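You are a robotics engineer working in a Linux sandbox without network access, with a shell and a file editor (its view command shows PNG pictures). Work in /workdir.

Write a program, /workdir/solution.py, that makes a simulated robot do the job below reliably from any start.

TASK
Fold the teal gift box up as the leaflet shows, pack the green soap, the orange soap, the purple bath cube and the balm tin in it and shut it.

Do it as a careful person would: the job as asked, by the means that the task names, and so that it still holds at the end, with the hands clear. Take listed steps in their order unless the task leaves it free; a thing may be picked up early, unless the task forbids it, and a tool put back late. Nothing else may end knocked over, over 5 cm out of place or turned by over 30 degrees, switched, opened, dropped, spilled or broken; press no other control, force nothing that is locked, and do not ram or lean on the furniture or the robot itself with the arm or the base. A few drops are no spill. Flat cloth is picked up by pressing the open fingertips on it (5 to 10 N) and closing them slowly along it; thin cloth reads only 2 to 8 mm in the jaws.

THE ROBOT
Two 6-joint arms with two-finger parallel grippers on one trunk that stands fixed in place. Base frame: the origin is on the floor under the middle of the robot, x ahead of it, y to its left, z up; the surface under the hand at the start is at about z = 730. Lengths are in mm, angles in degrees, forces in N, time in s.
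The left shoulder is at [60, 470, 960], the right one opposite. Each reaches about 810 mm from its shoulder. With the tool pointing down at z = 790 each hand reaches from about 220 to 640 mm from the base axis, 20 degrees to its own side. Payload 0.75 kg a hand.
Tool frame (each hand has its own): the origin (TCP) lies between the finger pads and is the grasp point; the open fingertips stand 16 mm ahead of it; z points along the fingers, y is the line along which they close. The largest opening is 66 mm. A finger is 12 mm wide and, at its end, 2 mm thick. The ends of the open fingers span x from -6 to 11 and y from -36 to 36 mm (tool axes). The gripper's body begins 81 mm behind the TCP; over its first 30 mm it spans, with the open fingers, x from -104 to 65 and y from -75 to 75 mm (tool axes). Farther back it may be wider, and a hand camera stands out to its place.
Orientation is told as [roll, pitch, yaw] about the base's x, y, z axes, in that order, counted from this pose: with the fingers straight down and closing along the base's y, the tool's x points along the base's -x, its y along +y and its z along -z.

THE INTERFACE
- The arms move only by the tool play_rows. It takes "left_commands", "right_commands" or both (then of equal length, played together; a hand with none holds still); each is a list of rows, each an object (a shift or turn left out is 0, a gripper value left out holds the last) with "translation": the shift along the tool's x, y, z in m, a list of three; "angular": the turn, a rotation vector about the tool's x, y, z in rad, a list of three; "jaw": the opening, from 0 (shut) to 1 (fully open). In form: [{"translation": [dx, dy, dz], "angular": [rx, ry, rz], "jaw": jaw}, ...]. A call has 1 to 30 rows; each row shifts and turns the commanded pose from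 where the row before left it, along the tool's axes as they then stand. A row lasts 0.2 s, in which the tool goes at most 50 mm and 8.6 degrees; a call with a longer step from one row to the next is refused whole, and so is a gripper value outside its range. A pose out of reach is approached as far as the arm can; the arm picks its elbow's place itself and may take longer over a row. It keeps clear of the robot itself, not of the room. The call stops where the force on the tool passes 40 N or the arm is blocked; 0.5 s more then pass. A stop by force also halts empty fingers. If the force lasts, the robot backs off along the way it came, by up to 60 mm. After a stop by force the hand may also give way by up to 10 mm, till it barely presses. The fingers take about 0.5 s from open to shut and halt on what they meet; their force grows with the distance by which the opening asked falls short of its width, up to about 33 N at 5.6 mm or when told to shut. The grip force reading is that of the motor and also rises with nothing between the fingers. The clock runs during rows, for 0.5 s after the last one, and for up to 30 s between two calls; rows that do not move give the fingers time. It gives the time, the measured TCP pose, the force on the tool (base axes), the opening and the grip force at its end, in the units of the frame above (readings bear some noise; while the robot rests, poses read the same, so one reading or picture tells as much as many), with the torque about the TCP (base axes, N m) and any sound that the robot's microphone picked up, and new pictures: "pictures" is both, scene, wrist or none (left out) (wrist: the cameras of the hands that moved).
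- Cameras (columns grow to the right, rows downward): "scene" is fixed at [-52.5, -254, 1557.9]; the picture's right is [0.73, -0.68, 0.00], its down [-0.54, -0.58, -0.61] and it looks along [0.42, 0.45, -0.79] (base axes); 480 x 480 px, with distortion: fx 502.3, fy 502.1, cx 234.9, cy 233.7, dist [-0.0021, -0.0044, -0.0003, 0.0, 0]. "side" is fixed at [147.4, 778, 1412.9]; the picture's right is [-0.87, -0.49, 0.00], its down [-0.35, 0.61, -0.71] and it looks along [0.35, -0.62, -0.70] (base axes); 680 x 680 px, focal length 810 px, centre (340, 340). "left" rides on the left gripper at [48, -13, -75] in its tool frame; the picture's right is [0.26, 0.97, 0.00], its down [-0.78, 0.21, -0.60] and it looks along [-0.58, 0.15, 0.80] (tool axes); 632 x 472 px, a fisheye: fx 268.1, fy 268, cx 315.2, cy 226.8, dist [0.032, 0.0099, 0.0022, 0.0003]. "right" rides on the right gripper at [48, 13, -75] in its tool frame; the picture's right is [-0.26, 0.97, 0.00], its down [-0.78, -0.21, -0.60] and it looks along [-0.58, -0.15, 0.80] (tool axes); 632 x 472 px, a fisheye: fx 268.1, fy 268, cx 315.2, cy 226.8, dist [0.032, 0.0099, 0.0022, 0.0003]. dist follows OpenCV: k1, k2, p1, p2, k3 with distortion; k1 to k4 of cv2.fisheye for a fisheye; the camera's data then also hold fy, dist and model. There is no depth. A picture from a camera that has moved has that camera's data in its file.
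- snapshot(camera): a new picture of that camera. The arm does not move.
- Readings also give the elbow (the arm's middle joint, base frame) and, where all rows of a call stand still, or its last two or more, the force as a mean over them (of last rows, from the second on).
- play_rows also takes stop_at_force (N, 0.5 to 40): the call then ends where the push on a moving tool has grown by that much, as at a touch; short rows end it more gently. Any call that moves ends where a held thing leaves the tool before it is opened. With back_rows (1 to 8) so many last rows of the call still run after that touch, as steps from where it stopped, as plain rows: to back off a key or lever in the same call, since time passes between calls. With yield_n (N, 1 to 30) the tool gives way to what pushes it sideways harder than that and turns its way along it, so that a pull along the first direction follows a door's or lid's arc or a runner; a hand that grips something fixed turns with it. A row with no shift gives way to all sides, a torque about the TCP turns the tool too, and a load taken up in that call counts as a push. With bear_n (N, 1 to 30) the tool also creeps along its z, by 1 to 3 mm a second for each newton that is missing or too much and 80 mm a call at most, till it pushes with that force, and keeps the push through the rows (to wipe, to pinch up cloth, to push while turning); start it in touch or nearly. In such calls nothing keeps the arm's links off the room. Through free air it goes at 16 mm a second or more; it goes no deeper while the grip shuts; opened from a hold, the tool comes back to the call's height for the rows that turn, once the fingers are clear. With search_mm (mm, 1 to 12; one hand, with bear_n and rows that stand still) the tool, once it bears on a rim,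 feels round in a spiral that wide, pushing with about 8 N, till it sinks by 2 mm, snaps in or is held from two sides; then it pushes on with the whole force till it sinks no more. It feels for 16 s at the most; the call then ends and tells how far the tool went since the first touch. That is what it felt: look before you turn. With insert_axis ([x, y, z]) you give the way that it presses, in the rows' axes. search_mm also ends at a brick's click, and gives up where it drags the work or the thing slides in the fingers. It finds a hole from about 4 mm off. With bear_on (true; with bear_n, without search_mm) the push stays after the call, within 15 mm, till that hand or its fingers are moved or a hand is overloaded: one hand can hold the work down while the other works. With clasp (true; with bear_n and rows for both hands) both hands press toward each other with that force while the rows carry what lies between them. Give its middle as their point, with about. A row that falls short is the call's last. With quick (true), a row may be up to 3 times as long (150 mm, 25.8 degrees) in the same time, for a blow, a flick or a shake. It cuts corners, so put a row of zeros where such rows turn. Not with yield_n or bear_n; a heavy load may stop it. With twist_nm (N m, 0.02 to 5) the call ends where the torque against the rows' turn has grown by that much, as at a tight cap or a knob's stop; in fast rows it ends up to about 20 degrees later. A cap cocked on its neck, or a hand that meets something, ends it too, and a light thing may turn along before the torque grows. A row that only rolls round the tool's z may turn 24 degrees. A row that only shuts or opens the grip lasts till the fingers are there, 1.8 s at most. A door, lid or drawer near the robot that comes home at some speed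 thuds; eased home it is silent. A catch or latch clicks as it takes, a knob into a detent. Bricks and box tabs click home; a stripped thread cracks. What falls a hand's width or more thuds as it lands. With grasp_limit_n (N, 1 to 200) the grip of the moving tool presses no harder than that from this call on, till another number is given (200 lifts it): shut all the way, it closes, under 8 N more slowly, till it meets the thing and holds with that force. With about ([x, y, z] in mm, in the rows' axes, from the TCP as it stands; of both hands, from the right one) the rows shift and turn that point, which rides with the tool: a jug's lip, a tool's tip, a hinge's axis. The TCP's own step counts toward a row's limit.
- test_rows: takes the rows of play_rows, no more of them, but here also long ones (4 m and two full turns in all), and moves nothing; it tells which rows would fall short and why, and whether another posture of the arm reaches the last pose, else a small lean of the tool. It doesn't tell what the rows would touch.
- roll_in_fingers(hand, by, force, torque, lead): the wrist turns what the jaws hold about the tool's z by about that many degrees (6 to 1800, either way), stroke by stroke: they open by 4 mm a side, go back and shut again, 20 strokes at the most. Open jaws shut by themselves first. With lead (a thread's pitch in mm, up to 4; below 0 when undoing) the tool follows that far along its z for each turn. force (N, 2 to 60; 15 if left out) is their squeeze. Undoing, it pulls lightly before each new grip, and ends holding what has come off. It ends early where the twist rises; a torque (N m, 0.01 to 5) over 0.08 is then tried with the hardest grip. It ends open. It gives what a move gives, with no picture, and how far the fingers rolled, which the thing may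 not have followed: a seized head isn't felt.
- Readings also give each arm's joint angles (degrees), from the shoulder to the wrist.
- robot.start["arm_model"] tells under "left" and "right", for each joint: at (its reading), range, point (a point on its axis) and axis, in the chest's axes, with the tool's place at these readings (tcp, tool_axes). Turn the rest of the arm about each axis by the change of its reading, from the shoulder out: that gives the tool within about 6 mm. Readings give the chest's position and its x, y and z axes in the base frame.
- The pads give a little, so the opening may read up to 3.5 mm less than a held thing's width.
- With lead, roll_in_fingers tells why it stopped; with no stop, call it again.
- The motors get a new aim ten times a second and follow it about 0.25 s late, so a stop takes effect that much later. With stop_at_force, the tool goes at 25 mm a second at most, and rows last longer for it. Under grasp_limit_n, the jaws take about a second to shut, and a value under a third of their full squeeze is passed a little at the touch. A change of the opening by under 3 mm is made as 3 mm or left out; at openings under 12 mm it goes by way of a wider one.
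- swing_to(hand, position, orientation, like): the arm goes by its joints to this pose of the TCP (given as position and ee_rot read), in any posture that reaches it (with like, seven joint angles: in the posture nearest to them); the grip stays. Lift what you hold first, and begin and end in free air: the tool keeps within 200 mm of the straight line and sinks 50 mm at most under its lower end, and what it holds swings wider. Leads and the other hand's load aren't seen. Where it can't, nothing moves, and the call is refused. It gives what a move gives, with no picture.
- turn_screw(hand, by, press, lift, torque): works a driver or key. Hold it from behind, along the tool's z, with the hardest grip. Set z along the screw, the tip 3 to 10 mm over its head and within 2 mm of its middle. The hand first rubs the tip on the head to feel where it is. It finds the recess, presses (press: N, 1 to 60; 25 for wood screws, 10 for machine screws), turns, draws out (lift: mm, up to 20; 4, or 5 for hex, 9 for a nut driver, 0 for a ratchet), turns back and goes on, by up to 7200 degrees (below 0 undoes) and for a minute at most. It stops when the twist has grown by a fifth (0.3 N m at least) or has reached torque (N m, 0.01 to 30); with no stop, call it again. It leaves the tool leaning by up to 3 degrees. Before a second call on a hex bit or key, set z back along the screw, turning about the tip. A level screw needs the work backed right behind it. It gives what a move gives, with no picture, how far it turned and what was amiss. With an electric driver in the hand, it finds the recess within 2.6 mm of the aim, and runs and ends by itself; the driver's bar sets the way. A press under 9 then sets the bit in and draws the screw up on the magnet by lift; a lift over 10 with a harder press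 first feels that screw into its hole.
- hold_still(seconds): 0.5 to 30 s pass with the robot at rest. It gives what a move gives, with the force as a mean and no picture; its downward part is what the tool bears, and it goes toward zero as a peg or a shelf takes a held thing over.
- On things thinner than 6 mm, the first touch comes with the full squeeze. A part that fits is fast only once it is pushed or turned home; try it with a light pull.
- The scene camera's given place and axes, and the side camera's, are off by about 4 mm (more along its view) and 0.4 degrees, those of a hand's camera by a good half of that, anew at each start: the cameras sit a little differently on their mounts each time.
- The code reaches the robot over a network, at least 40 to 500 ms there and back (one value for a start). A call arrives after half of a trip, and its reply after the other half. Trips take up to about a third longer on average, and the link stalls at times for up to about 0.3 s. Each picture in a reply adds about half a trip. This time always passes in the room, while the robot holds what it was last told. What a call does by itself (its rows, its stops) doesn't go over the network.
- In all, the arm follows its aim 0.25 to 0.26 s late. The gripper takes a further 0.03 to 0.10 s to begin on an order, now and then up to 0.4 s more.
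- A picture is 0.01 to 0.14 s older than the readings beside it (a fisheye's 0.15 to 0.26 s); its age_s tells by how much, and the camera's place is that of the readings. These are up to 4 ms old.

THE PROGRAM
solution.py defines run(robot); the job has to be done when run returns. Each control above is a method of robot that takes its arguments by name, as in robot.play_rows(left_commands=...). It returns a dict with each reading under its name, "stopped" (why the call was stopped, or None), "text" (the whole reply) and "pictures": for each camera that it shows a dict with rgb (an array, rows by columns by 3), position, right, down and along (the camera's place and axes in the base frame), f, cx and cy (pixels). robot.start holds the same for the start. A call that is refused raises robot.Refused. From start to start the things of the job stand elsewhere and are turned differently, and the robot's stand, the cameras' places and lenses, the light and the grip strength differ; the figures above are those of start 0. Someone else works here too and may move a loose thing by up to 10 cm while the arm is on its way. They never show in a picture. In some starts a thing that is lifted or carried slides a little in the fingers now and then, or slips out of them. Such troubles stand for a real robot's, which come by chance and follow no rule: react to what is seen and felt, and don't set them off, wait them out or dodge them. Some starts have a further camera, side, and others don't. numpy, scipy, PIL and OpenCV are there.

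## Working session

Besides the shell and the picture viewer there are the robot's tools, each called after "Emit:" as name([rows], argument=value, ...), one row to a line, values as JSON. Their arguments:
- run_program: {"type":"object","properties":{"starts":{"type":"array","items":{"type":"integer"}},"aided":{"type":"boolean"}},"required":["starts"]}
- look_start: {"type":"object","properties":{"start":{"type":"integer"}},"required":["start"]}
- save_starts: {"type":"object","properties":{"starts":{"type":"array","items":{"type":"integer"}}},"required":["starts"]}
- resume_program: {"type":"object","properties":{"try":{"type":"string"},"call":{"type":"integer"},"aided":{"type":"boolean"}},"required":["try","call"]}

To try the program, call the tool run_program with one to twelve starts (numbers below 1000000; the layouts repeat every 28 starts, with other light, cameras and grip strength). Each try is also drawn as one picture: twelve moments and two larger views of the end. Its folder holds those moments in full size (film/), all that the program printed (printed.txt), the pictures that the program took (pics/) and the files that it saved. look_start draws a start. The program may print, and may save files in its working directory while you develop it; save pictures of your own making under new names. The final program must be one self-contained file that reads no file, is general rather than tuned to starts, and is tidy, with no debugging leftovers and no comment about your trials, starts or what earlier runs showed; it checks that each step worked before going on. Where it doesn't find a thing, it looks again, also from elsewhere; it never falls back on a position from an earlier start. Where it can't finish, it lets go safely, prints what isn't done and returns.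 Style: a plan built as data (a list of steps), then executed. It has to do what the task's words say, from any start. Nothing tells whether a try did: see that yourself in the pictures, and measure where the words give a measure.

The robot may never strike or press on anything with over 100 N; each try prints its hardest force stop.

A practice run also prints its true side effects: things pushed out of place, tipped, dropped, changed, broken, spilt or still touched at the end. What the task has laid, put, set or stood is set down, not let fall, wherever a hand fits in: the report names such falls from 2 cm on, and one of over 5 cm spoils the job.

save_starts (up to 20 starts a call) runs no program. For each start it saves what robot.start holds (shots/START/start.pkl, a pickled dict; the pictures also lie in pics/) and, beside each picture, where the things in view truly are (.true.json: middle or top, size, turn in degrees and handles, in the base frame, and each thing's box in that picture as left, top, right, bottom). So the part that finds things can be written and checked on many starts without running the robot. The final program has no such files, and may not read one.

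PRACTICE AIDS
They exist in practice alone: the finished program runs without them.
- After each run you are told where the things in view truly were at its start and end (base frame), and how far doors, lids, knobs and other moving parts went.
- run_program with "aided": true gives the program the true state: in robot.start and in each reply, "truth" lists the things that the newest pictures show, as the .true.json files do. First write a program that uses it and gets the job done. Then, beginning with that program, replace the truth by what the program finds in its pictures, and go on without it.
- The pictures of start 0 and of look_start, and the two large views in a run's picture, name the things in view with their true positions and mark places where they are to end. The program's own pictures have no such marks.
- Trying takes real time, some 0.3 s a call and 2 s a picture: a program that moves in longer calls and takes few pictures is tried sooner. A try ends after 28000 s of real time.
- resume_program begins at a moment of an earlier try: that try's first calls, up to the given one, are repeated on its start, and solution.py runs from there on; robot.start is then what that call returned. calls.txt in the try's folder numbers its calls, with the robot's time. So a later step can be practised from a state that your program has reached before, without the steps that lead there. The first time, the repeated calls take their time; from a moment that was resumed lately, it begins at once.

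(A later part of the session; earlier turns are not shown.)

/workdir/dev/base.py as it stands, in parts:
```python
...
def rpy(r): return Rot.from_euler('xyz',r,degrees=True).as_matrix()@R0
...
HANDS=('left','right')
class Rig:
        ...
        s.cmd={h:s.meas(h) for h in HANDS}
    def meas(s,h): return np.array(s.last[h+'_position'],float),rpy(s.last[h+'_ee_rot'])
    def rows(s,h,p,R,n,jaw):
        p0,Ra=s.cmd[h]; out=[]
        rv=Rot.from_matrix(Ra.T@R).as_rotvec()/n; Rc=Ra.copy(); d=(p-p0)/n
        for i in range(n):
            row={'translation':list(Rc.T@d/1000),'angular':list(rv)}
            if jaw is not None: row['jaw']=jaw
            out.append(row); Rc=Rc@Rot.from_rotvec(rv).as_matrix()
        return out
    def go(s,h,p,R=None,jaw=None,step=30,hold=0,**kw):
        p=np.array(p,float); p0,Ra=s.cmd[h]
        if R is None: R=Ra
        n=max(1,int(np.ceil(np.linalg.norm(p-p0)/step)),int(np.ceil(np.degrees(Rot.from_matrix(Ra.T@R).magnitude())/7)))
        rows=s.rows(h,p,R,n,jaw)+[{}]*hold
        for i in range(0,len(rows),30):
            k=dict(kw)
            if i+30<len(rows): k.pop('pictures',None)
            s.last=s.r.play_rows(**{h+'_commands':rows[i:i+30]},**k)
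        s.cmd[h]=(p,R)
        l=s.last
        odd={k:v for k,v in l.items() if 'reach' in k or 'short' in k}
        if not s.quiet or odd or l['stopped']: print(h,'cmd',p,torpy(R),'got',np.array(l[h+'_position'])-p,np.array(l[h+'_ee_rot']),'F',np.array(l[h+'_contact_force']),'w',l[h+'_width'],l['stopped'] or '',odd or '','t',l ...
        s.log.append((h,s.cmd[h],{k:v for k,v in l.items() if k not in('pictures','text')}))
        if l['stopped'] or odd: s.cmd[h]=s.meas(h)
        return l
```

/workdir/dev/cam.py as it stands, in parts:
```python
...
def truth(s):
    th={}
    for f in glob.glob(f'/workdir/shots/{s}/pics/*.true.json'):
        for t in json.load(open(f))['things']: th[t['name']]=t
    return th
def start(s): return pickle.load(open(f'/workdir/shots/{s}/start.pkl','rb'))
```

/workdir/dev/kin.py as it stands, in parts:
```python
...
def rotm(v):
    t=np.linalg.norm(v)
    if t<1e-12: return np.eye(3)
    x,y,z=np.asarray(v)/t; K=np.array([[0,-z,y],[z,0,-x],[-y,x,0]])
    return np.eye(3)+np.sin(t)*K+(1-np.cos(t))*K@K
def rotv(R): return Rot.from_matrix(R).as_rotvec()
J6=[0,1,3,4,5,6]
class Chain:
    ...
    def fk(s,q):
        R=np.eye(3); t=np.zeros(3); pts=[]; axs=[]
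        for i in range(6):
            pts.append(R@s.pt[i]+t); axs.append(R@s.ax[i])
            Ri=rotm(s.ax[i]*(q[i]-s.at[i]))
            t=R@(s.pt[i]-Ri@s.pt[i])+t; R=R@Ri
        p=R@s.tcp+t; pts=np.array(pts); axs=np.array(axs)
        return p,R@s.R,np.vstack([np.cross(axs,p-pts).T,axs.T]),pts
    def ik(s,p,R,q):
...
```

View /tmp/m0.png

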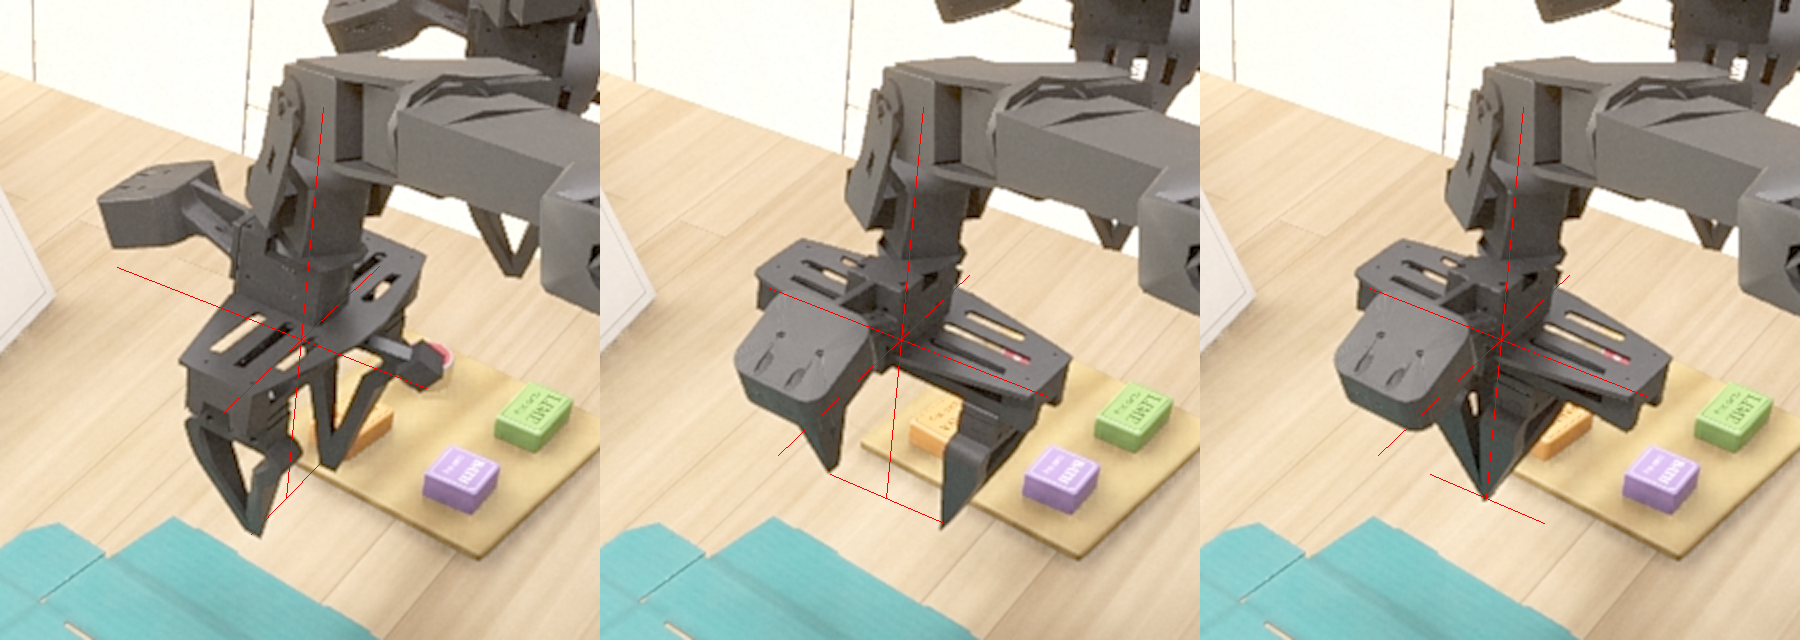

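```bash
cd /workdir; cat > dev/model.py <<'E'
import numpy as np, cv2
from kin import rotm, rotv
CARD=1.5
def mirror(p): return [(-x,y) for x,y in p][::-1]
def sym(p): return p+mirror(p)
_side=[(91,-57.2),(145,-57.2),(145,57.2),(91,57.2)]
_bear=[(93.7,57.2),(143.5,57.2),(143.5,96),(133.5,116.3),(93.7,116.3)]
_fear=[(x,-y) for x,y in _bear][::-1]
_wing=[(87.3,119),(96,120.5),(105,126.3),(115,137),(125,152.3),(134.5,170.5),(134.5,202.5),(87.3,220.5)]
PANELS={ # name: parent, pivot, axis, outline
 'base':(None,(0,0),(0,0),sym([(91,-59.6),(91,59.6)])),
 'side+':('base',(91,0),(0,-1),_side), 'side-':('base',(-91,0),(0,1),mirror(_side)),
 'fear+':('side+',(0,-57.2),(-1,0),_fear),'fear-':('side-',(0,-57.2),(-1,0),mirror(_fear)),
 'bear+':('side+',(0,57.2),(1,0),_bear),'bear-':('side-',(0,57.2),(1,0),mirror(_bear)),
 'front':('base',(0,-59.6),(-1,0),sym([(91.5,-113.5),(91.5,-59.6)])),
 'top':('front',(0,-113.5),(-1,0),sym([(89,-118.4),(89,-113.5)])),
 'inner':('top',(0,-118.4),(-1,0),sym([(86,-171.5),(88.7,-118.4)])),
 'back':('base',(0,59.6),(1,0),sym([(91,59.6),(91,113.5)])),
 'lid':('back',(0,113.5),(1,0),sym([(87.3,113.5),(87.3,225.2)])),
 'flap':('lid',(0,225.2),(1,0),sym([(83,225.2),(72,272)])),
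 'wing+':('lid',(87.3,0),(0,-1),_wing),'wing-':('lid',(-87.3,0),(0,1),mirror(_wing)),
}
NAMES=list(PANELS); IDX={n:i for i,n in enumerate(NAMES)}
TRUE={'right side':'side+','left side':'side-','right front ear':'fear+','left front ear':'fear-','right back ear':'bear+','left back ear':'bear-','front wall':'front','wall top':'top','inner wall':'inner','back wall':'back','lid':'lid','lid flap':'flap','right lid wing':'wing+','left lid wing':'wing-'}
def frames(ang):
    """rotation and shift of each panel (flat coordinates -> box frame)"""
    Rs=[np.eye(3)]; ts=[np.zeros(3)]
    for n in NAMES[1:]:
        par,pv,ax,_=PANELS[n]; i=IDX[par]
        R=rotm(np.array([*ax,0.])*np.radians(ang.get(n,0.))); pv=np.array([*pv,0.])
        Rs.append(Rs[i]@R); ts.append(Rs[i]@(pv-R@pv)+ts[i])
    return np.array(Rs),np.array(ts)
def _samples(step=5.):
    P=[];N=[];I=[]
    for i,n in enumerate(NAMES):
        o=np.array(PANELS[n][3],float)
        for a,b in zip(o,np.roll(o,-1,0)):
            L=np.linalg.norm(b-a); k=max(1,int(L/step)); d=(b-a)/L
            for u in (np.arange(k)+.5)/k:
                p=a+u*(b-a)
                if n=='inner' and p[1]<-171 and 30<abs(p[0])<71:
                    if not 37<abs(p[0])<64: continue
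                    p=p+[0,-2.3]
                P.append([*p,0]);N.append([d[1],-d[0],0]);I.append(i)
    return np.array(P),np.array(N),np.array(I)
SP,SN,SI=_samples()
def _planes():
    A=np.zeros((len(NAMES),8,3)); A[:,:,2]=-1e3
    for i,n in enumerate(NAMES):
        o=np.array(PANELS[n][3],float)
        for j,(a,b) in enumerate(zip(o,np.roll(o,-1,0))):
            d=(b-a)/np.linalg.norm(b-a); m=np.array([d[1],-d[0]]); A[i,j]=[*m,-m@a]
    return A
PL=_planes()
def cast(Rs,ts,o,D,grow=0.):
    """depth along rays o+s*D (box frame) to every panel; inf where missed"""
    ol=np.einsum('pji,pj->pi',Rs,o-ts); dl=np.einsum('pji,nj->pni',Rs,D)
    dz=np.where(np.abs(dl[...,2])<1e-9,1e-9,dl[...,2]); s=-ol[:,None,2]/dz
    h=ol[:,None,:2]+s[...,None]*dl[...,:2]
    out=(h@PL[:,:,:2].transpose(0,2,1)+PL[:,None,:,2]).max(2)
    return np.where((out<grow)&(s>0),s,np.inf)
class View:
    def __init__(s,c):
        s.c=c; U,_,V=np.linalg.svd(np.array([c['right'],c['down'],c['along']],float).T); s.R=U@V; s.p=np.array(c['position'],float)
        s.rgb=c['rgb']; f=s.rgb.astype(np.float32); r,g,b=f[...,0],f[...,1],f[...,2]
        s.fish=c.get('model')=='fisheye'
        s.teal=((g+b)/2-r)/(r+(g+b)/2+20)
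        s.lin=(g+b)/2-r
        s.val=f.max(2)
    def pix(s,q):
        c=s.c; x,y,z=q[...,0],q[...,1],q[...,2]; d=c.get('dist')
        if s.fish:
            r=np.hypot(x,y)+1e-9; t=np.arctan2(r,z); t2=t*t
            k=t*(1+t2*(d[0]+t2*(d[1]+t2*(d[2]+t2*d[3]))))/r; u,v=x*k,y*k
        else:
            z=np.maximum(z,1); u,v=x/z,y/z
            if d is not None:
                r2=np.minimum(u*u+v*v,1.5); k=1+r2*(d[0]+r2*(d[1]+r2*d[4]))
                u,v=u*k+2*d[2]*u*v+d[3]*(r2+2*u*u), v*k+d[2]*(r2+2*v*v)+2*d[3]*u*v
        return np.stack([c['f']*u+c['cx'],c.get('fy',c['f'])*v+c['cy']],-1)
    def rays(s,uv):
        c=s.c; w=np.stack([(uv[...,0]-c['cx'])/c['f'],(uv[...,1]-c['cy'])/c.get('fy',c['f'])],-1); d=c.get('dist')
        r=np.linalg.norm(w,axis=-1)+1e-9; t=r.copy()
        if s.fish:
            for _ in range(6):
                t2=t*t; t=r/(1+t2*(d[0]+t2*(d[1]+t2*(d[2]+t2*d[3]))))
            return np.concatenate([w*(np.sin(t)/r)[...,None],np.cos(t)[...,None]],-1)
        if d is not None:
            for _ in range(6):
                t2=t*t; t=r/(1+t2*(d[0]+t2*(d[1]+t2*d[4])))
        q=np.concatenate([w*(t/r)[...,None],np.ones_like(r)[...,None]],-1)
        return q/np.linalg.norm(q,axis=-1,keepdims=True)
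def grab(im,uv):
    sh=uv.shape[:-1]; uv=uv.reshape(-1,sh[-1],2).astype(np.float32)
    return cv2.remap(im,uv[...,0],uv[...,1],cv2.INTER_LINEAR,borderValue=0).reshape(sh+im.shape[2:])
def edge_points(Rs,ts,o):
    P=np.einsum('nij,nj->ni',Rs[SI],SP)+ts[SI]; nz=Rs[SI][:,:,2]
    return P+nz*(CARD/2*np.sign(((o-P)*nz).sum(1)))[:,None]
def silhouette(v,Rc,pc,ang,span):
    """outline samples that stand against the background, and how far off they are seen (px)"""
    Rs,ts=frames(ang); P=edge_points(Rs,ts,pc); N=np.einsum('nij,nj->ni',Rs[SI],SN); T=np.cross(Rs[SI][:,:,2],N)
    q=(P-pc)@Rc; uv=v.pix(q); t=v.pix(q+T@Rc*.5)-uv; t/=np.linalg.norm(t,axis=1)[:,None]+1e-9
    n=np.stack([t[:,1],-t[:,0]],1); n*=np.sign(((v.pix(q+N@Rc*.5)-uv)*n).sum(1))[:,None]
    H,W=v.val.shape
    ok=(uv[:,0]>3)&(uv[:,0]<W-4)&(uv[:,1]>3)&(uv[:,1]<H-4)&(q[:,2]>0.15*np.linalg.norm(q,axis=1))
    k=np.flatnonzero(ok)
    if len(k)==0: return k,uv[k],n[k],np.zeros(0)
    for off in (3.,6.):
        k=k[np.isinf(cast(Rs,ts,pc,v.rays(uv[k]+off*n[k])@Rc.T)).all(0)]
    if len(k)==0: return k,uv[k],n[k],np.zeros(0)
    s=np.arange(-span-3,span+3.01,.5); pts=uv[k,None]+s[None,:,None]*n[k,None]
    te=grab(v.teal,pts); li=grab(v.lin,pts); va=grab(v.val,pts)
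    i=np.arange(6,len(s)-6)
    tin=(te[:,i-6]+te[:,i-4])/2; tout=(te[:,i+6]+te[:,i+4])/2
    g=li[:,i-1]-li[:,i+1]
    good=(tin>.08)&(tout<-.02)&(va[:,i+6]>60)
    sc=np.where(good,g*np.exp(-.5*(s[i]/(span+1))**2),0); j=sc.argmax(1); r=np.arange(len(k))
    found=sc[r,j]>2; j=j+6
    w=np.arange(-5,6); seg=li[r[:,None],j[:,None]+w]
    hi,lo=seg[:,0],seg[:,-1]; fr=np.clip((seg-lo[:,None])/np.maximum(hi-lo,1)[:,None],0,1)
    d=s[j]-2.5+.5*(fr.sum(1)-.5)
    return k[found],uv[k][found],n[k][found],d[found]
def fit_camera(v,Rc,pc,ang,spans=(20,12,6,3,3),free=(),prior=(15.,.08)):
    """camera pose in the box frame"""
    R0,p0=Rc.copy(),pc.copy(); ang=dict(ang); a0=dict(ang); info={}
    for span in spans:
        k,uv,n,d=silhouette(v,Rc,pc,ang,span)
        if len(k)<15: return Rc,pc,ang,{'n':len(k),'rms':9}
        tgt=uv+n*d[:,None]
        for it in range(3):
            def res(R,p,a): return ((v.pix((edge_points(*frames(a),pc)[k]-p)@R)-tgt)*n).sum(1)
            P=edge_points(*frames(ang),pc)[k]
            def rs(R,p): return ((v.pix((P-p)@R)-tgt)*n).sum(1)
            e=rs(Rc,pc); J=[(rs(Rc,pc+.1*u)-e)/.1 for u in np.eye(3)]+[(rs(rotm(1e-3*u)@Rc,pc)-e)/1e-3 for u in np.eye(3)]
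            for f in free: J.append((res(Rc,pc,{**ang,f:ang.get(f,0)+.1})-e)/.1)
            J=np.array(J).T; c=max(.7,span/4); w=1/(1+(e/c)**2)/c**2*.3
            Pw=np.r_[[prior[0]**-2]*3,[prior[1]**-2]*3,[20.**-2]*len(free)]
            x=np.r_[pc-p0,rotv(Rc@R0.T),[ang.get(f,0)-a0.get(f,0) for f in free]]
            Hs=J.T@(J*w[:,None])+np.diag(Pw); dx=-np.linalg.solve(Hs,J.T@(w*e)+Pw*x)
            pc=pc+dx[:3]; Rc=rotm(dx[3:6])@Rc
            for f,u in zip(free,dx[6:]): ang[f]=ang.get(f,0)+u
        info={'n':int((np.abs(e)<1.5).sum()),'rms':float(np.median(np.abs(e))),'cov':np.linalg.inv(Hs),'k':k,'e':e}
    return Rc,pc,ang,info
def draw(v,Rc,pc,ang,K=2):
    im=cv2.resize(v.rgb[...,::-1],None,fx=K,fy=K,interpolation=cv2.INTER_CUBIC); Rs,ts=frames(ang); P=edge_points(Rs,ts,pc)
    D=P-pc; vis=(cast(Rs,ts,pc,D,-.5).min(0)>1-4/np.linalg.norm(D,axis=1))
    for u in v.pix(D@Rc)[vis&((D@Rc)[:,2]>0)]: cv2.circle(im,tuple((((u+.5)*K-.5)*8).astype(int)),8,(0,0,255),-1,cv2.LINE_AA,3)
    return im
E
cat > /tmp/t.py <<'E'
import sys,time; sys.path.insert(0,'/workdir/dev')
from model import *; from cam import *; from base import *
b=truth(0)['teal gift box']; Rb=rotm([0,0,np.radians(b['yaw'])]); pb=np.array([*b['centre'][:2],730.75])
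ims=[]
for f in ['000_left','005_left','007_left','009_left','004_left','000_side','000_scene']:
    c=json.load(open(f'runs/003_start0/pics/{f}.json')); c['rgb']=cv2.imread(f'runs/003_start0/pics/{f}.png')[...,::-1]
    v=View(c); t=time.time()
    R,p,a,info=fit_camera(v,Rb.T@v.R,Rb.T@(v.p-pb),{})
    R=Rb@R;p=Rb@p+pb
    tcp=np.array([-1.,1,-1])*0
    print(f,p-v.p,np.degrees(rotv(R@v.R.T)),info['n'],round(info['rms'],2),np.sqrt(np.diag(info['cov']))*[1,1,1,57,57,57],round(time.time()-t,2))
    if v.fish: ims.append(draw(v,Rb.T@R,Rb.T@(p-pb),a))
cv2.imwrite('/tmp/m0.png',ims[1])
E
python3 /tmp/t.py
```

```text
000_left [-2.9 -8.2 -3.9] [ 0.3 -2.8 -1.9] 187 0.12 [2.7 1.5 1.  0.2 0.4 0.1] 0.09
005_left [-1.1 -2.  -6.5] [-0.5 -4.2 -1.7] 176 0.11 [1.6 0.8 0.3 0.1 0.3 0.1] 0.07
007_left [-2.3 -5.  -5.9] [-0.1 -2.3 -1.5] 150 0.13 [2.2 1.3 0.5 0.2 0.4 0.1] 0.07
009_left [-3.1 -4.3 -3.5] [ 0.1 -2.7 -2.4] 141 0.22 [1.6 0.9 0.5 0.1 0.3 0.1] 0.06
004_left [-2.4 -4.4 -1.8] [ 0.5 -2.8 -2.9] 74 0.09 [3.1 1.7 2.  0.6 0.6 0.5] 0.05
000_side [ 0.3 -4.1  1.5] [0.1 0.  0.3] 225 0.09 [1.6 1.8 2.7 0.1 0.2 0.1] 0.03
000_scene [ 4.6 -4.6 -2.3] [-0.2  0.4  0.5] 204 0.07 [3.3 6.5 5.1 0.3 0.3 0.2] 0.07
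```

View /tmp/m0.png

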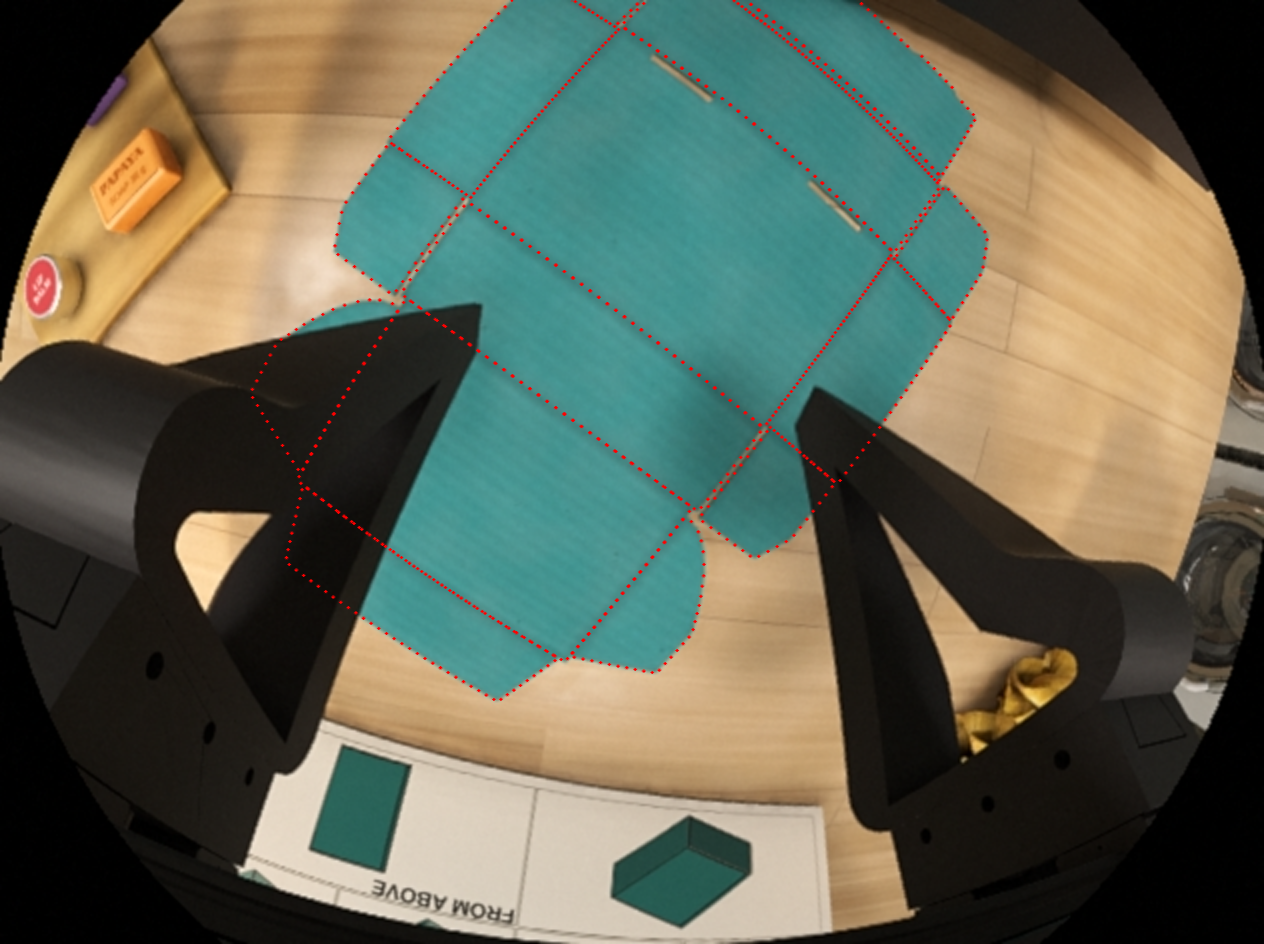

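```bash
cd /workdir; cat > /tmp/t.py <<'E'
import sys,time; sys.path.insert(0,'/workdir/dev')
from model import *; from cam import *; from base import *
np.set_printoptions(precision=4)
for s in (0,1,2):
  st=start(s)
  for h in HANDS:
    v=View(st['pictures'][h]); R=rpy(st[h+'_ee_rot']); p=np.array(st[h+'_position'])
    print(s,h,R.T@(v.p-p),(R.T@v.R).T.ravel(),v.c['f'],v.c['cx'],v.c['cy'],v.c['dist'])
st=start(0); v=View(st['pictures']['left']); R=rpy(st['left_ee_rot']); p=np.array(st['left_position'])
pc=R.T@(v.p-p); Rc=R.T@v.R
np.set_printoptions(precision=1)
for uv,y in (((481,305),-33),((479,346),-33),((816,386),33),((797,427),33),((290,772),-33),((860,820),33),((284,738),-33),((440,380),-33),((889,802),33),((840,470),33)):
    d=Rc@v.rays(np.array(uv)/2.-.25); print(uv,pc+d*(y-pc[1])/d[1], pc+d*(16-pc[2])/d[2])
E
python3 /tmp/t.py
```

```text
0 left [ 49.3526 -11.9488 -74.6793] [ 0.2557  0.9668  0.0006 -0.775   0.2054 -0.5977 -0.5779  0.1523  0.8018] 268.1 315.2 226.8 [0.032  0.0099 0.0022 0.0003]
0 right [ 48.9024  12.1608 -75.0472] [-0.2566  0.9665 -0.0003 -0.7742 -0.2058 -0.5985 -0.5785 -0.1533  0.8011] 268.1 315.2 226.8 [0.032  0.0099 0.0022 0.0003]
1 left [ 47.3334 -10.9293 -74.788 ] [ 0.2569  0.9664  0.0012 -0.7761  0.207  -0.5956 -0.5759  0.1521  0.8033] 268.1 315.2 226.8 [0.032  0.0099 0.0022 0.0003]
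1 right [ 48.0696  13.7616 -75.5231] [-0.2557  0.9668  0.0006 -0.7769 -0.205  -0.5953 -0.5754 -0.1527  0.8035] 268.1 315.2 226.8 [0.032  0.0099 0.0022 0.0003]
2 left [ 47.9894 -10.8218 -74.3671] [ 0.2551  0.9669 -0.0013 -0.7758  0.2039 -0.5971 -0.5771  0.1533  0.8021] 268.1 315.2 226.8 [0.032  0.0099 0.0022 0.0003]
2 right [ 48.3605  13.2046 -75.551 ] [-0.2554  0.9668 -0.0008 -0.7761 -0.2055 -0.5961 -0.5765 -0.1517  0.8029] 268.1 315.2 226.8 [0.032  0.0099 0.0022 0.0003]
(481, 305) [  2.4 -33.   32.8] [  9.7 -29.7  16. ]
(479, 346) [ -9.7 -33.   36.9] [  1.3 -29.1  16. ]
(816, 386) [12.9 33.   9. ] [ 9.9 36.7 16. ]
(797, 427) [ 3.8 33.   8.5] [-0.3 37.1 16. ]
(290, 772) [-10.5 -33.  -59.9] [-318.1 -141.1   16. ]
(860, 820) [ -9.5  33.  -58.9] [-289.4  246.9   16. ]
(284, 738) [ -5.4 -33.  -57.9] [-247.4 -126.    16. ]
(440, 380) [ -0.4 -33.    4.1] [ -7.9 -36.2  16. ]
(889, 802) [ -3.3  33.  -58.7] [-249.8  243.7   16. ]
(840, 470) [  9.   33.  -11.1] [-8.2 52.2 16. ]
```

```bash
cd /workdir; cat > /tmp/t.py <<'E'
import sys,time; sys.path.insert(0,'/workdir/dev')
from model import *; from cam import *; from base import *
from scipy.optimize import least_squares
data=[]
for s in range(28):
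  st=start(s)
  for h in HANDS:
    v=View(st['pictures'][h]); R=rpy(st[h+'_ee_rot']); p=np.array(st[h+'_position'])
    data.append([v,R.T@v.R,R.T@(v.p-p),st[h+'_width']/2,h])
def lines(T,w):
    x1,x2,x3,y4,x4,t,zt=T
    L=[]
    for sg in(1,-1):
        L+=[([x1,sg*w,zt],[x2,sg*w,zt],4),([x2,sg*w,zt],[x3,sg*w,-50],10),([x1,sg*(w+t),zt],[x4,sg*(w+y4),-10],8)]
    P=[];D=[]
    for a,b,n in L:
        a=np.array(a,float);b=np.array(b,float)
        for u in np.linspace(.2,.8,n) if n==4 else np.linspace(.06,.95,n): P.append(a+u*(b-a)); D.append((b-a)/np.linalg.norm(b-a))
    return np.array(P),np.array(D)
def detect(v,Rc,pc,T,w,span):
    P,D=lines(T,w); uv=v.pix((P-pc)@Rc); t=v.pix((P+D*.2-pc)@Rc)-uv; t/=np.linalg.norm(t,axis=1)[:,None]; n=np.stack([t[:,1],-t[:,0]],1)
    cen=v.pix((np.array([[3,w+3,0.],[3,-w-3,0.]])-pc)@Rc); cen=np.repeat(cen,len(P)//2,0)
    n*=np.sign(((uv-cen)*n).sum(1))[:,None]
    s=np.arange(-span-2,span+2.01,.5); va=grab(v.val,uv[:,None]+s[None,:,None]*n[:,None])
    i=np.arange(4,len(s)-4); sc=np.where((va[:,i-4]<70)&(va[:,i+4]>90),va[:,i+1]-va[:,i-1],0)*np.exp(-.5*(s[i]/span)**2); j=sc.argmax(1); r=np.arange(len(P)); ok=sc[r,j]>10; j=j+4
    seg=va[r[:,None],j[:,None]+np.arange(-4,5)]; fr=np.clip((seg[:,-1:]-seg)/np.maximum(seg[:,-1:]-seg[:,:1],1),0,1)
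    d=s[j]-2+.5*(fr.sum(1)-.5)
    return uv+n*d[:,None],n,ok
T=np.array([7.5,-2,-10,12,18,1,16.]); X=np.zeros((len(data),6))
def rs(d,x,T,m):
    v,Rc,pc,w,h=d; tgt,n,ok=m
    return np.r_[((v.pix((lines(T,w)[0]-pc-x[:3])@(rotm(x[3:]/57.3)@Rc))-tgt)*n).sum(1)*ok/.25,x[:3]/2.2,x[3:]/.25]
for span in (16,12,6,4,3):
    M=[detect(d[0],rotm(x[3:]/57.3)@d[1],d[2]+x[:3],T,d[3],span) for d,x in zip(data,X)]
    for i,d in enumerate(data): X[i]=least_squares(lambda x:rs(d,x,T,M[i]),X[i],loss='soft_l1',f_scale=span/2).x
    # Schur step on the template
    for it in range(2):
      A=np.zeros((7,7));bb=np.zeros(7)
      for i,d in enumerate(data):
        e=rs(d,X[i],T,M[i]); Jx=np.array([(rs(d,X[i]+1e-3*u,T,M[i])-e)/1e-3 for u in np.eye(6)]).T; Jt=np.array([(rs(d,X[i],T+1e-3*u,M[i])-e)/1e-3 for u in np.eye(7)]).T
        w=np.sqrt(1/(1+(e/(span))**2)); w[-6:]=1; Jx*=w[:,None];Jt*=w[:,None];e=e*w
        Pj=np.eye(len(e))-Jx@np.linalg.solve(Jx.T@Jx,Jx.T); A+=Jt.T@Pj@Jt; bb+=Jt.T@Pj@e
      T-=np.linalg.solve(A+np.eye(7)*.05,bb)
      for i,d in enumerate(data): X[i]=least_squares(lambda x:rs(d,x,T,M[i]),X[i],loss='soft_l1',f_scale=span/2).x
    E=np.array([rs(d,X[i],T,M[i])[:-6]*.25 for i,d in enumerate(data)])
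    np.set_printoptions(precision=2); print(span,T,'res',np.median(np.abs(E[E!=0])),(E!=0).mean(),'X',X.mean(0),X.std(0))
print(np.median(E,0)); print(X[:6]); print(X[::2].mean(0),X[1::2].mean(0))
C=np.array([d[2] for d in data]); print(C[::2].mean(0),C[::2].std(0),C[1::2].mean(0),C[1::2].std(0)); print((C+X[:,:3])[::2].mean(0),(C+X[:,:3])[::2].std(0))
E
python3 /tmp/t.py
```

```text
16 [  8.44  -1.52 -13.02   5.6   16.42   2.67  20.83] res 0.20282032731759903 0.9285714285714286 X [-0.01  0.    4.32 -0.08  0.07 -0.15] [2.2  3.19 2.33 1.54 0.42 0.96]
12 [  9.1   -1.43 -12.85   5.17  16.52  -0.21  17.79] res 0.10306176241432463 0.9788961038961039 X [ 0.    0.12  1.07 -0.09  0.01 -0.03] [2.14 3.56 2.66 1.57 0.33 0.29]
6 [  9.19  -1.45 -12.69   3.87  16.42  -1.49  16.83] res 0.11337091541692762 0.9638798701298701 X [ 0.    0.11  0.13 -0.08  0.   -0.04] [2.15 3.48 2.65 1.58 0.32 0.27]
4 [  9.53  -1.44 -12.66   3.95  16.36  -2.75  16.69] res 0.10733742411141785 0.932224025974026 X [ 0.01  0.12 -0.01 -0.08 -0.   -0.04] [2.16 3.45 2.65 1.57 0.31 0.26]
3 [  9.28  -1.44 -12.65   3.52  16.48  -1.84  16.68] res 0.10616805558882127 0.9147727272727273 X [ 0.01  0.11 -0.03 -0.09  0.   -0.04] [2.15 3.44 2.65 1.57 0.32 0.25]
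[ 0.02  0.01 -0.01 -0.04 -0.   -0.05 -0.03  0.   -0.02 -0.01 -0.03  0.03  0.02  0.03  0.    0.   -0.01 -0.07 -0.07 -0.02  0.01  0.05  0.05  0.03  0.01 -0.01 -0.04 -0.06 -0.07 -0.05 -0.02 -0.02 -0.04
  0.02  0.07  0.04  0.    0.   -0.02 -0.06 -0.05 -0.    0.    0.05]
[[-1.19  0.26 -0.6   1.97  0.03  0.34]
 [-4.09 -2.68  2.27 -1.52 -0.16 -0.16]
 [ 4.34  1.06 -1.42  1.69  0.24  0.29]
 [ 0.72 -3.86 -0.4  -1.65 -0.08 -0.37]
 [-0.79  1.34  1.39  1.38  0.19  0.13]
 [ 1.35 -2.   -3.4  -1.64  0.16 -0.03]]
[ 0.07  3.14 -0.46  1.47  0.05  0.17] [-0.06 -2.93  0.4  -1.64 -0.04 -0.25]
[ 47.59 -12.67 -74.8 ] [1.13 1.33 0.23] [ 47.62  12.59 -75.26] [0.91 0.85 0.21]
[ 47.66  -9.53 -75.26] [1.68 0.99 2.47]
```

```bash
cd /workdir; python3 - <<'E'
s=open('/tmp/t.py').read()
s=s.replace("x1,x2,x3,y4,x4,t,zt=T","x1,x2,x3,y4,x4,t,y3,y0=T; zt=16; w=w+y0")
s=s.replace("[x3,sg*w,-50]","[x3,sg*(w+y3),-50]").replace("T=np.array([7.5,-2,-10,12,18,1,16.])","T=np.array([9,-1.5,-12,8,17,1,1,0.])").replace("(7,7)","(8,8)").replace("zeros(7)","zeros(8)").replace("eye(7)","eye(8)")
open('/tmp/t.py','w').write(s)
E
python3 /tmp/t.py
```

```text
16 [  8.12  -1.41 -22.92  14.57  13.84   3.68   5.5    0.05] res 0.11934406637701332 0.9358766233766234 X [ 0.    0.1  -0.15 -0.08  0.   -0.06] [2.42 1.22 2.39 0.34 0.22 0.39]
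12 [  8.32  -1.26 -24.42  12.62  13.88   2.5    6.22  -0.09] res 0.0841818186076084 0.9801136363636364 X [ 0.    0.12  0.16 -0.08 -0.01 -0.04] [2.54 1.91 2.47 0.15 0.17 0.14]
6 [  8.27  -1.27 -24.63  12.99  13.78   2.71   6.31  -0.08] res 0.07531446666718998 0.979301948051948 X [ 0.    0.12  0.12 -0.08 -0.01 -0.04] [2.55 1.87 2.47 0.13 0.16 0.13]
4 [  8.28  -1.27 -24.63  13.05  13.76   2.68   6.32  -0.08] res 0.07379903162650332 0.9772727272727273 X [ 0.    0.12  0.12 -0.08 -0.   -0.04] [2.56 1.86 2.47 0.13 0.16 0.13]
3 [  8.29  -1.28 -24.64  13.08  13.75   2.66   6.32  -0.08] res 0.07158643512744844 0.976461038961039 X [ 0.    0.12  0.12 -0.08 -0.   -0.04] [2.56 1.86 2.47 0.13 0.15 0.13]
[ 0.01  0.   -0.03 -0.03 -0.02  0.   -0.02 -0.04  0.03  0.01  0.03  0.04 -0.02  0.    0.01 -0.01 -0.01 -0.01  0.    0.    0.01  0.03  0.03  0.03 -0.01 -0.07 -0.03 -0.02 -0.   -0.01 -0.02 -0.01  0.02
  0.03 -0.01 -0.01  0.04 -0.01 -0.02 -0.01 -0.03 -0.01 -0.01 -0.01]
[[-1.04 -3.13 -0.04  0.12 -0.09  0.1 ]
 [-4.89  0.29  2.07  0.1   0.24  0.15]
 [ 5.14 -1.92 -0.83  0.08 -0.08  0.06]
 [ 0.94 -0.95 -0.09 -0.09 -0.2  -0.13]
 [-0.9  -1.3   1.46 -0.09  0.27 -0.05]
 [ 1.85  1.41 -2.85  0.14 -0.15  0.23]]
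[ 0.09  0.29 -0.3  -0.07  0.02 -0.05] [-0.09 -0.06  0.54 -0.08 -0.03 -0.04]
[ 47.59 -12.67 -74.8 ] [1.13 1.33 0.23] [ 47.62  12.59 -75.26] [0.91 0.85 0.21]
[ 47.68 -12.37 -75.1 ] [2.07 1.31 2.33]
```

```bash
cd /workdir; cat > /tmp/an.py <<'E'
import sys; sys.path.insert(0,'/workdir/dev')
from base import *
log,am=pickle.load(open('runs/005_start24/log.pkl','rb'))
np.set_printoptions(precision=2)
for H in HANDS:
    ch=Chain(am[H],np.array([0,0,960.])); prev=None; D=[]
    for h,(p,R),l in log:
        if h!=H: continue
        qm=np.radians(np.array(l[h+'_joint angles'])[J6])
        pf,Rf,J,_=ch.fk(qm)
        qm2,e=ch.ik(np.array(l[h+'_position']),rpy(l[h+'_ee_rot']),qm)
        qc,e2=ch.ik(p,R,qm)
        tau=J[:3].T@np.array(l[h+'_contact_force'])/1000+J[3:].T@np.array(l[h+'_torque'])
        if prev is not None: D.append(np.r_[np.degrees(qc-prev),np.degrees(qm2-qc),tau])
        prev=qc
    D=np.array(D)
    if H=='left':
        for d in D[:22]: print(d[:6],d[6:12],d[12:])
    for j in range(6): print(H,j,np.polyfit(D[:,6+j],D[:,12+j],1),np.corrcoef(D[:,6+j],D[:,12+j])[0,1].round(2))
    print([ (i,[k for k in l if 'reach' in k]) for i,(h,c,l) in enumerate(log) if h==H and any('reach' in k for k in l)])
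E
python3 /tmp/an.py
```

```text
[-0.33  1.71 -1.4   1.81  0.4  -3.61] [ 0.17 -0.81  0.67  0.03  0.06 -0.07] [ 1.18  0.07  2.98 -0.29  1.82 -0.07]
[ 0.96  0.61 -0.11  0.52 -1.45  0.4 ] [-0.19 -0.7   0.33 -0.01  0.48 -0.15] [ 0.12 -0.12  2.8  -0.29  1.48  0.03]
[-1.02  0.07  0.81  2.21  0.45 -2.77] [ 0.16 -0.65 -0.48  0.01 -0.14 -0.05] [-0.22 -1.94 -1.4   0.13 -0.44 -0.03]
[ 1.13  0.16  0.03 -1.51 -0.95  1.8 ] [-0.3  -0.75 -0.47  0.41  0.39 -0.48] [-0.91 -1.73 -1.82  0.2  -0.45  0.04]
[-0.41 -0.61  0.46  1.02 -1.58  0.02] [ 0.07 -0.14 -0.46  0.17  0.18 -0.12] [-0.05 -1.54 -2.28  0.28 -0.49 -0.  ]
[-0.04  0.19 -1.24 -1.84  1.19  2.11] [ 0.06 -0.31  0.52  0.41 -0.2  -0.75] [ 0.64  0.9   3.15 -0.29  1.16  0.02]
[  6.84   3.53 -18.41 -39.83  16.17  23.27] [-0.19 -0.63  0.46 -0.03 -0.26  0.04] [-0.51  0.74  3.64 -0.1   1.95  0.05]
[ 0.15 -0.82  3.23  6.81 -3.53 -5.11] [-0.28  0.19 -0.47 -0.78  0.24  0.65] [-0.19 -1.01 -2.66  0.04 -1.25 -0.01]
[ 0.39 -4.03  3.33 -7.43  0.57  4.92] [-0.34  1.5  -0.42  0.38 -0.25 -0.3 ] [-0.2   0.99 -2.9   0.06 -2.21  0.05]
[-0.08  0.25 -0.3  -0.68  0.48  0.14] [-0.23  1.22 -0.17  0.62 -0.21 -0.32] [-0.09  1.36 -0.42  0.04 -0.78  0.04]
[-0.38 -0.48  0.82  0.29 -0.54 -0.94] [ 0.12  1.41 -0.36  0.21  0.05  0.23] [-0.14  0.33 -3.43  0.13 -2.05  0.09]
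[ 0.8  -0.98  0.85 -2.39  0.97  3.73] [-0.21  1.39 -0.56  0.29 -0.04 -0.64] [-0.25  0.71 -3.32 -0.03 -2.44  0.01]
[-1.85  4.12 -5.47  3.44  2.35 -3.47] [ 0.12 -0.78  0.65 -0.02 -0.41  0.08] [ 0.52  1.13  4.16  0.05  2.19 -0.01]
[-11.69 -10.25  10.13  27.86  13.17 -46.49] [ 0.3   1.41 -0.55 -0.21 -0.14  0.52] [-0.46  0.37 -3.12  0.37 -2.31 -0.03]
[-0.03  0.03  0.07  0.13  0.72 -0.47] [ 0.29  1.14 -0.2  -0.08 -0.66  0.36] [-0.98  0.51 -3.02  0.21 -2.41  0.  ]
[-0.27  0.24 -0.8  -0.45  0.84  0.56] [ 0.26  0.86  0.62  0.38 -0.43 -0.14] [ 0.35  2.13  2.15 -0.34  0.31  0.03]
[ 0.24 -1.43  5.41  4.93 -3.71 -5.21] [ 0.03  1.29 -0.66 -0.26  0.44  0.42] [-1.49  0.03 -3.4   0.3  -2.07 -0.  ]
[ 0.28  0.03 -0.13  0.02  0.32  0.45] [ 0.11  1.29 -0.39 -0.09 -0.08 -0.17] [-1.93  0.13 -3.51  0.1  -2.25 -0.07]
[-2.21  5.04 -2.4  -1.56 -0.06 -1.18] [ 0.31 -0.7   0.41  0.38  0.06  0.25] [ 1.45  0.76  3.57 -0.24  1.85  0.08]
[-0.04 -1.9   1.95 -0.73 -3.46 -1.29] [ 0.2   1.31 -0.74  0.25  0.76  0.25] [-0.8   0.03 -3.16  0.51 -1.81  0.06]
[ 15.88  17.42 -32.66 -34.09  14.77  79.74] [-0.21 -0.58  0.43 -0.08 -0.14 -0.26] [-0.09  1.34  4.35  0.1   2.69  0.  ]
[ 0.24  1.2  -2.03  0.22  2.28  0.2 ] [-0.19 -0.56  0.48 -0.26 -0.23 -0.34] [-0.28  1.49  4.53 -0.07  2.86 -0.01]
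left 0 [ 0.66 -0.1 ] 0.23
left 1 [0.07 0.33] 0.05
left 2 [5.39 0.45] 0.9
left 3 [-0.07  0.03] -0.11
left 4 [-1.37  0.03] -0.28
left 5 [-0.01  0.02] -0.15
[]
right 0 [ 1.96 -0.25] 0.27
right 1 [-0.36  0.01] -0.28
right 2 [ 2.77 -1.63] 0.71
right 3 [0.04 0.07] 0.07
right 4 [-1.9  -0.98] -0.42
right 5 [0. 0.] 0.02
[]
```

```bash
cd /workdir; cat > dev/rig.py <<'E'
import sys; sys.path.insert(0,'/workdir/dev')
import numpy as np, cv2, time, pickle, os, glob
from kin import *
from model import *
np.set_printoptions(precision=1,suppress=True,linewidth=200)
R0=np.diag([-1.,1.,-1.]); HANDS=('left','right'); TABLE=730.
def rpy(r): return Rot.from_euler('xyz',r,degrees=True).as_matrix()@R0
def torpy(R): return Rot.from_matrix(R@R0).as_euler('xyz',degrees=True)
def rot(axis,deg): a=np.array(axis,float); return rotm(a/np.linalg.norm(a)*np.radians(deg))
def V(*a): return np.array(a,float)
X,Y,Z=np.eye(3)
def finger_lines(w):
    P=[];D=[]
    for sg in(1,-1):
        for a,b,n in(([8.3,sg*w,16],[-1.3,sg*w,16],4),([-1.3,sg*w,16],[-24.6,sg*(w+6.3),-50],10),([8.3,sg*(w+2.66),16],[13.75,sg*(w+13.1),-10],8)):
            a=V(*a);b=V(*b)
            for u in np.linspace(.2,.8,n) if n==4 else np.linspace(.06,.95,n): P.append(a+u*(b-a)); D.append((b-a)/np.linalg.norm(b-a))
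    return np.array(P),np.array(D)
def fit_mount(v,Rc,pc,w):
    P,D=finger_lines(w); p0=pc.copy()
    for span in(16,12,6,3):
        uv=v.pix((P-pc)@Rc); t=v.pix((P+D*.2-pc)@Rc)-uv; t/=np.linalg.norm(t,axis=1)[:,None]; n=np.stack([t[:,1],-t[:,0]],1)
        cen=np.repeat(v.pix((np.array([[3,w+3,0.],[3,-w-3,0.]])-pc)@Rc),len(P)//2,0); n*=np.sign(((uv-cen)*n).sum(1))[:,None]
        s=np.arange(-span-2,span+2.01,.5); va=grab(v.val,uv[:,None]+s[None,:,None]*n[:,None])
        i=np.arange(4,len(s)-4); sc=np.where((va[:,i-4]<70)&(va[:,i+4]>90),va[:,i+1]-va[:,i-1],0)*np.exp(-.5*(s[i]/span)**2); j=sc.argmax(1); r=np.arange(len(P)); ok=sc[r,j]>10; j=j+4
        seg=va[r[:,None],j[:,None]+np.arange(-4,5)]; fr=np.clip((seg[:,-1:]-seg)/np.maximum(seg[:,-1:]-seg[:,:1],1),0,1)
        tgt=uv+n*(s[j]-2+.5*(fr.sum(1)-.5))[:,None]
        for it in range(4):
            f=lambda p:((v.pix((P-p)@Rc)-tgt)*n).sum(1)
            e=f(pc); J=np.array([(f(pc+.01*u)-e)/.01 for u in np.eye(3)]).T; c=span/6; wt=ok/(1+(e/c)**2)/c**2
            pc=pc-np.linalg.solve(J.T@(J*wt[:,None])+np.eye(3)/6,J.T@(wt*e)+(pc-p0)/6)
    return pc,int((ok&(np.abs(e)<.6)).sum())
class Arm:
    def __init__(s,h,st):
        s.h=h; s.chain=Chain(st['arm_model'][h],V(*st['chest position'])); s.read(st)
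        s.cmd=(s.p.copy(),s.R.copy()); s.aim=s.q.copy()
        s.band=np.radians([.22,.95,.55,.25,.35,.3]); s.bias=np.zeros(6); s.side=np.zeros(6)
        s.dp=np.zeros(3); s.dR=np.eye(3); s.jaw=66.
        v=View(st['pictures'][h]); s.Rc=s.R.T@v.R; s.pc0=s.R.T@(v.p-s.p)
        s.pc,n=fit_mount(v,s.Rc,s.pc0,s.width/2); print(h,'mount',s.pc-s.pc0,n)
        s.goal=s.pose()
    def read(s,l):
        h=s.h; s.p=V(*l[h+'_position']); s.R=rpy(l[h+'_ee_rot']); s.width=l[h+'_width']
        s.q,_=s.chain.ik(s.p,s.R,np.radians(np.array(l[h+'_joint angles'])[J6]))
        s.F=V(*l.get(h+'_mean force',l[h+'_contact_force']))
    def pose(s): return s.p+s.dp,s.dR@s.R
    def rows(s,path):
        out=[]
        for p,R,jaw in path:
            q,e=s.chain.ik(p-s.dp,s.dR.T@R,s.aim)
            if e>1: print('!! ik',s.h,p,e)
            s.side=np.clip(s.side+(q-s.aim)/np.radians(.08),-1,1); s.aim=q
            pc,Rc,_,_=s.chain.fk(q+s.side*s.band+s.bias)
            p0,Ra=s.cmd; d=Ra.T@(pc-p0); rv=rotv(Ra.T@Rc)
            k=min(1,49/(np.linalg.norm(d)+1e-9),.149/(np.linalg.norm(rv)+1e-9)); d*=k; rv*=k
            s.cmd=(p0+Ra@d,Ra@rotm(rv))
            row={'translation':list(d/1000),'angular':list(rv)}
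            if jaw is not None and abs(jaw-s.jaw)>1e-6: row['jaw']=float(np.clip(jaw/66,0,1)); s.jaw=jaw
            out.append(row); s.goal=(p,R)
        return out
    def learn(s):
        e=s.aim-s.q; m=np.abs(s.side)>.9
        s.bias+=np.where(m,.25*e,0); s.band=np.clip(s.band+np.where(m,.2*e*s.side,0),0,np.radians(1.6))
def line(a,b,step=30,turn=6,jaw=None):
    (p0,Ra),(p1,Rb)=a,b; rv=rotv(Rb@Ra.T)
    n=max(1,int(np.ceil(np.linalg.norm(p1-p0)/step)),int(np.ceil(np.degrees(np.linalg.norm(rv))/turn)))
    return [(p0+(p1-p0)*u,rotm(rv*u)@Ra,jaw) for u in np.arange(1,n+1)/n]
class Rig:
    def __init__(s,robot,state=None):
        s.r=robot; s.last=robot.start; s.calls=0; s.quiet=False
        if state:
            s.__dict__.update(pickle.load(open(state,'rb'))); print('resumed at call',s.calls); return
        s.arm={h:Arm(h,s.last) for h in HANDS}; s.ang={}; s.note={}
        s.truth(); s.Rb,s.pb=s.tRb.copy(),s.tpb.copy()
    def save(s,tag):
        pickle.dump({k:v for k,v in s.__dict__.items() if k not in('r','last')},open(f'state_{tag}.pkl','wb')); print('## saved',tag,'call',s.calls)
    def truth(s):
        out={}
        for t in s.last.get('truth') or []:
            if t['name']=='teal gift box': s.tRb=rot(Z,t['yaw']); s.tpb=V(*t['centre'][:2],730.75); out['box']=(t['centre'],t['yaw'],t['tilt'])
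            elif 'now' in t: out[TRUE[t['name'][14:]]]=t['now']
        s.tang={k:v for k,v in out.items() if k!='box'}
        return ' '.join(f'{k}={v}' for k,v in out.items() if v)
    def W(s,p,R=None):
        p=s.pb+s.Rb@V(*p)
        return p if R is None else (p,s.Rb@R)
    def B(s,pose): return s.Rb.T@(pose[0]-s.pb),s.Rb.T@pose[1]
    def play(s,paths,hold=0,free=False,**kw):
        n=max(len(p) for p in paths.values())+hold
        for i in range(0,n,30):
            k=dict(kw); m=min(30,n-i)
            if i+30<n: k.pop('pictures',None)
            for h,p in paths.items():
                r=s.arm[h].rows(p[i:i+30]); k[h+'_commands']=r+[{}]*(m-len(r))
            l=s.last=s.r.play_rows(**k); s.calls+=1
            for a in s.arm.values(): a.read(l)
            odd={k:v for k,v in l.items() if 'reach' in k or 'short' in k or 'sound' in k or 'heard' in k}
            if l['stopped'] or odd: print('!!',l['stopped'],odd)
            if l['stopped'] or any('reach' in k for k in odd):
                for h in paths: a=s.arm[h]; a.cmd=(a.p.copy(),a.R.copy()); a.aim=a.q.copy(); a.side*=0; a.goal=a.pose()
                free=False; break
        for h in paths:
            a=s.arm[h]
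            if not s.quiet:
                p,R=a.pose(); print(f"{s.calls} t{l['time']} {h} goal",s.B(a.goal)[0],'err',s.Rb.T@(p-a.goal[0]),np.degrees(s.Rb.T@rotv(R@a.goal[1].T)),'F',s.Rb.T@a.F,'w',a.width,l[h+'_grip_force'],s.truth() if kw.get('pictures') else '')
            if free: a.learn()
        return l
    def go(s,h,pose,jaw=None,step=30,turn=6,**kw): return s.play({h:line(s.arm[h].goal,pose,step,turn,jaw)},**kw)
    def snap(s,c):
        s.last=s.r.snapshot(camera=c); s.calls+=1; return s.last['pictures'][c]
    def look(s,h,pic=None,free=(),apply=True,tag=None):
        a=s.arm[h]; v=View(pic or s.snap(h)); p,R=s.B(a.pose())
        Rc,pc,ang,info=fit_camera(v,R@a.Rc,p+R@a.pc,s.ang,free=free)
        R1=Rc@a.Rc.T; p1=pc-R1@a.pc
        print('  look',h,'true in box',p1,torpy(R1),'tips z',(p1+R1@V(3.5,-a.width/2,16))[2].round(1),(p1+R1@V(3.5,a.width/2,16))[2].round(1),'change',p1-p,np.degrees(rotv(R1@R.T)),'n',info['n'],round(info['rms'],2),{f:round(ang[f],1) for f in free})
        if tag: cv2.imwrite(f'fit_{s.calls:03d}_{tag}.png',draw(v,Rc,pc,ang))
        if apply and info['n']>30:
            pw,Rw=s.W(p1,R1); dp,dR=pw-a.p,Rw@a.R.T
            a.goal=(a.goal[0]+dp-a.dp,dR@a.dR.T@a.goal[1]); a.dp,a.dR=dp,dR; s.ang=ang
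        return p1,R1
def tip(p,R,y=0.,x=3.5): return V(*p)-R@V(x,y,16),R
E
cat > solution.py <<'E'
import sys; sys.path.insert(0,'/workdir/dev')
from rig import *
def run(robot):
    g=Rig(robot); L='left'; a=g.arm[L]
    R=rpy([0,0,-90])   # tool y along +X of the box, camera on the lid's side
    at=lambda x,z,R=R,y=0: g.W(*tip((x,y,z),R))
    g.go(L,at(-117,120),free=True); g.look(L)
    g.go(L,at(-117,50),free=True); g.look(L)
    g.go(L,at(-117,15),free=True,step=10); g.look(L,tag='a')
    g.go(L,at(-117,8),free=True,step=10); g.look(L)
    for z in (5,2,0,-2,-4,-6,-9,-12):
        g.go(L,at(-117,z),hold=2,pictures='wrist'); g.look(L,g.last['pictures'][L],apply=False)
    for z in (-9,-6,-3,0,3,6):
        g.go(L,at(-117,z),hold=2,pictures='wrist'); g.look(L,g.last['pictures'][L],apply=False)
    print(np.degrees(a.band)*10,np.degrees(a.bias)*10)
    g.save('a')
E
```

```text
(no output)
```

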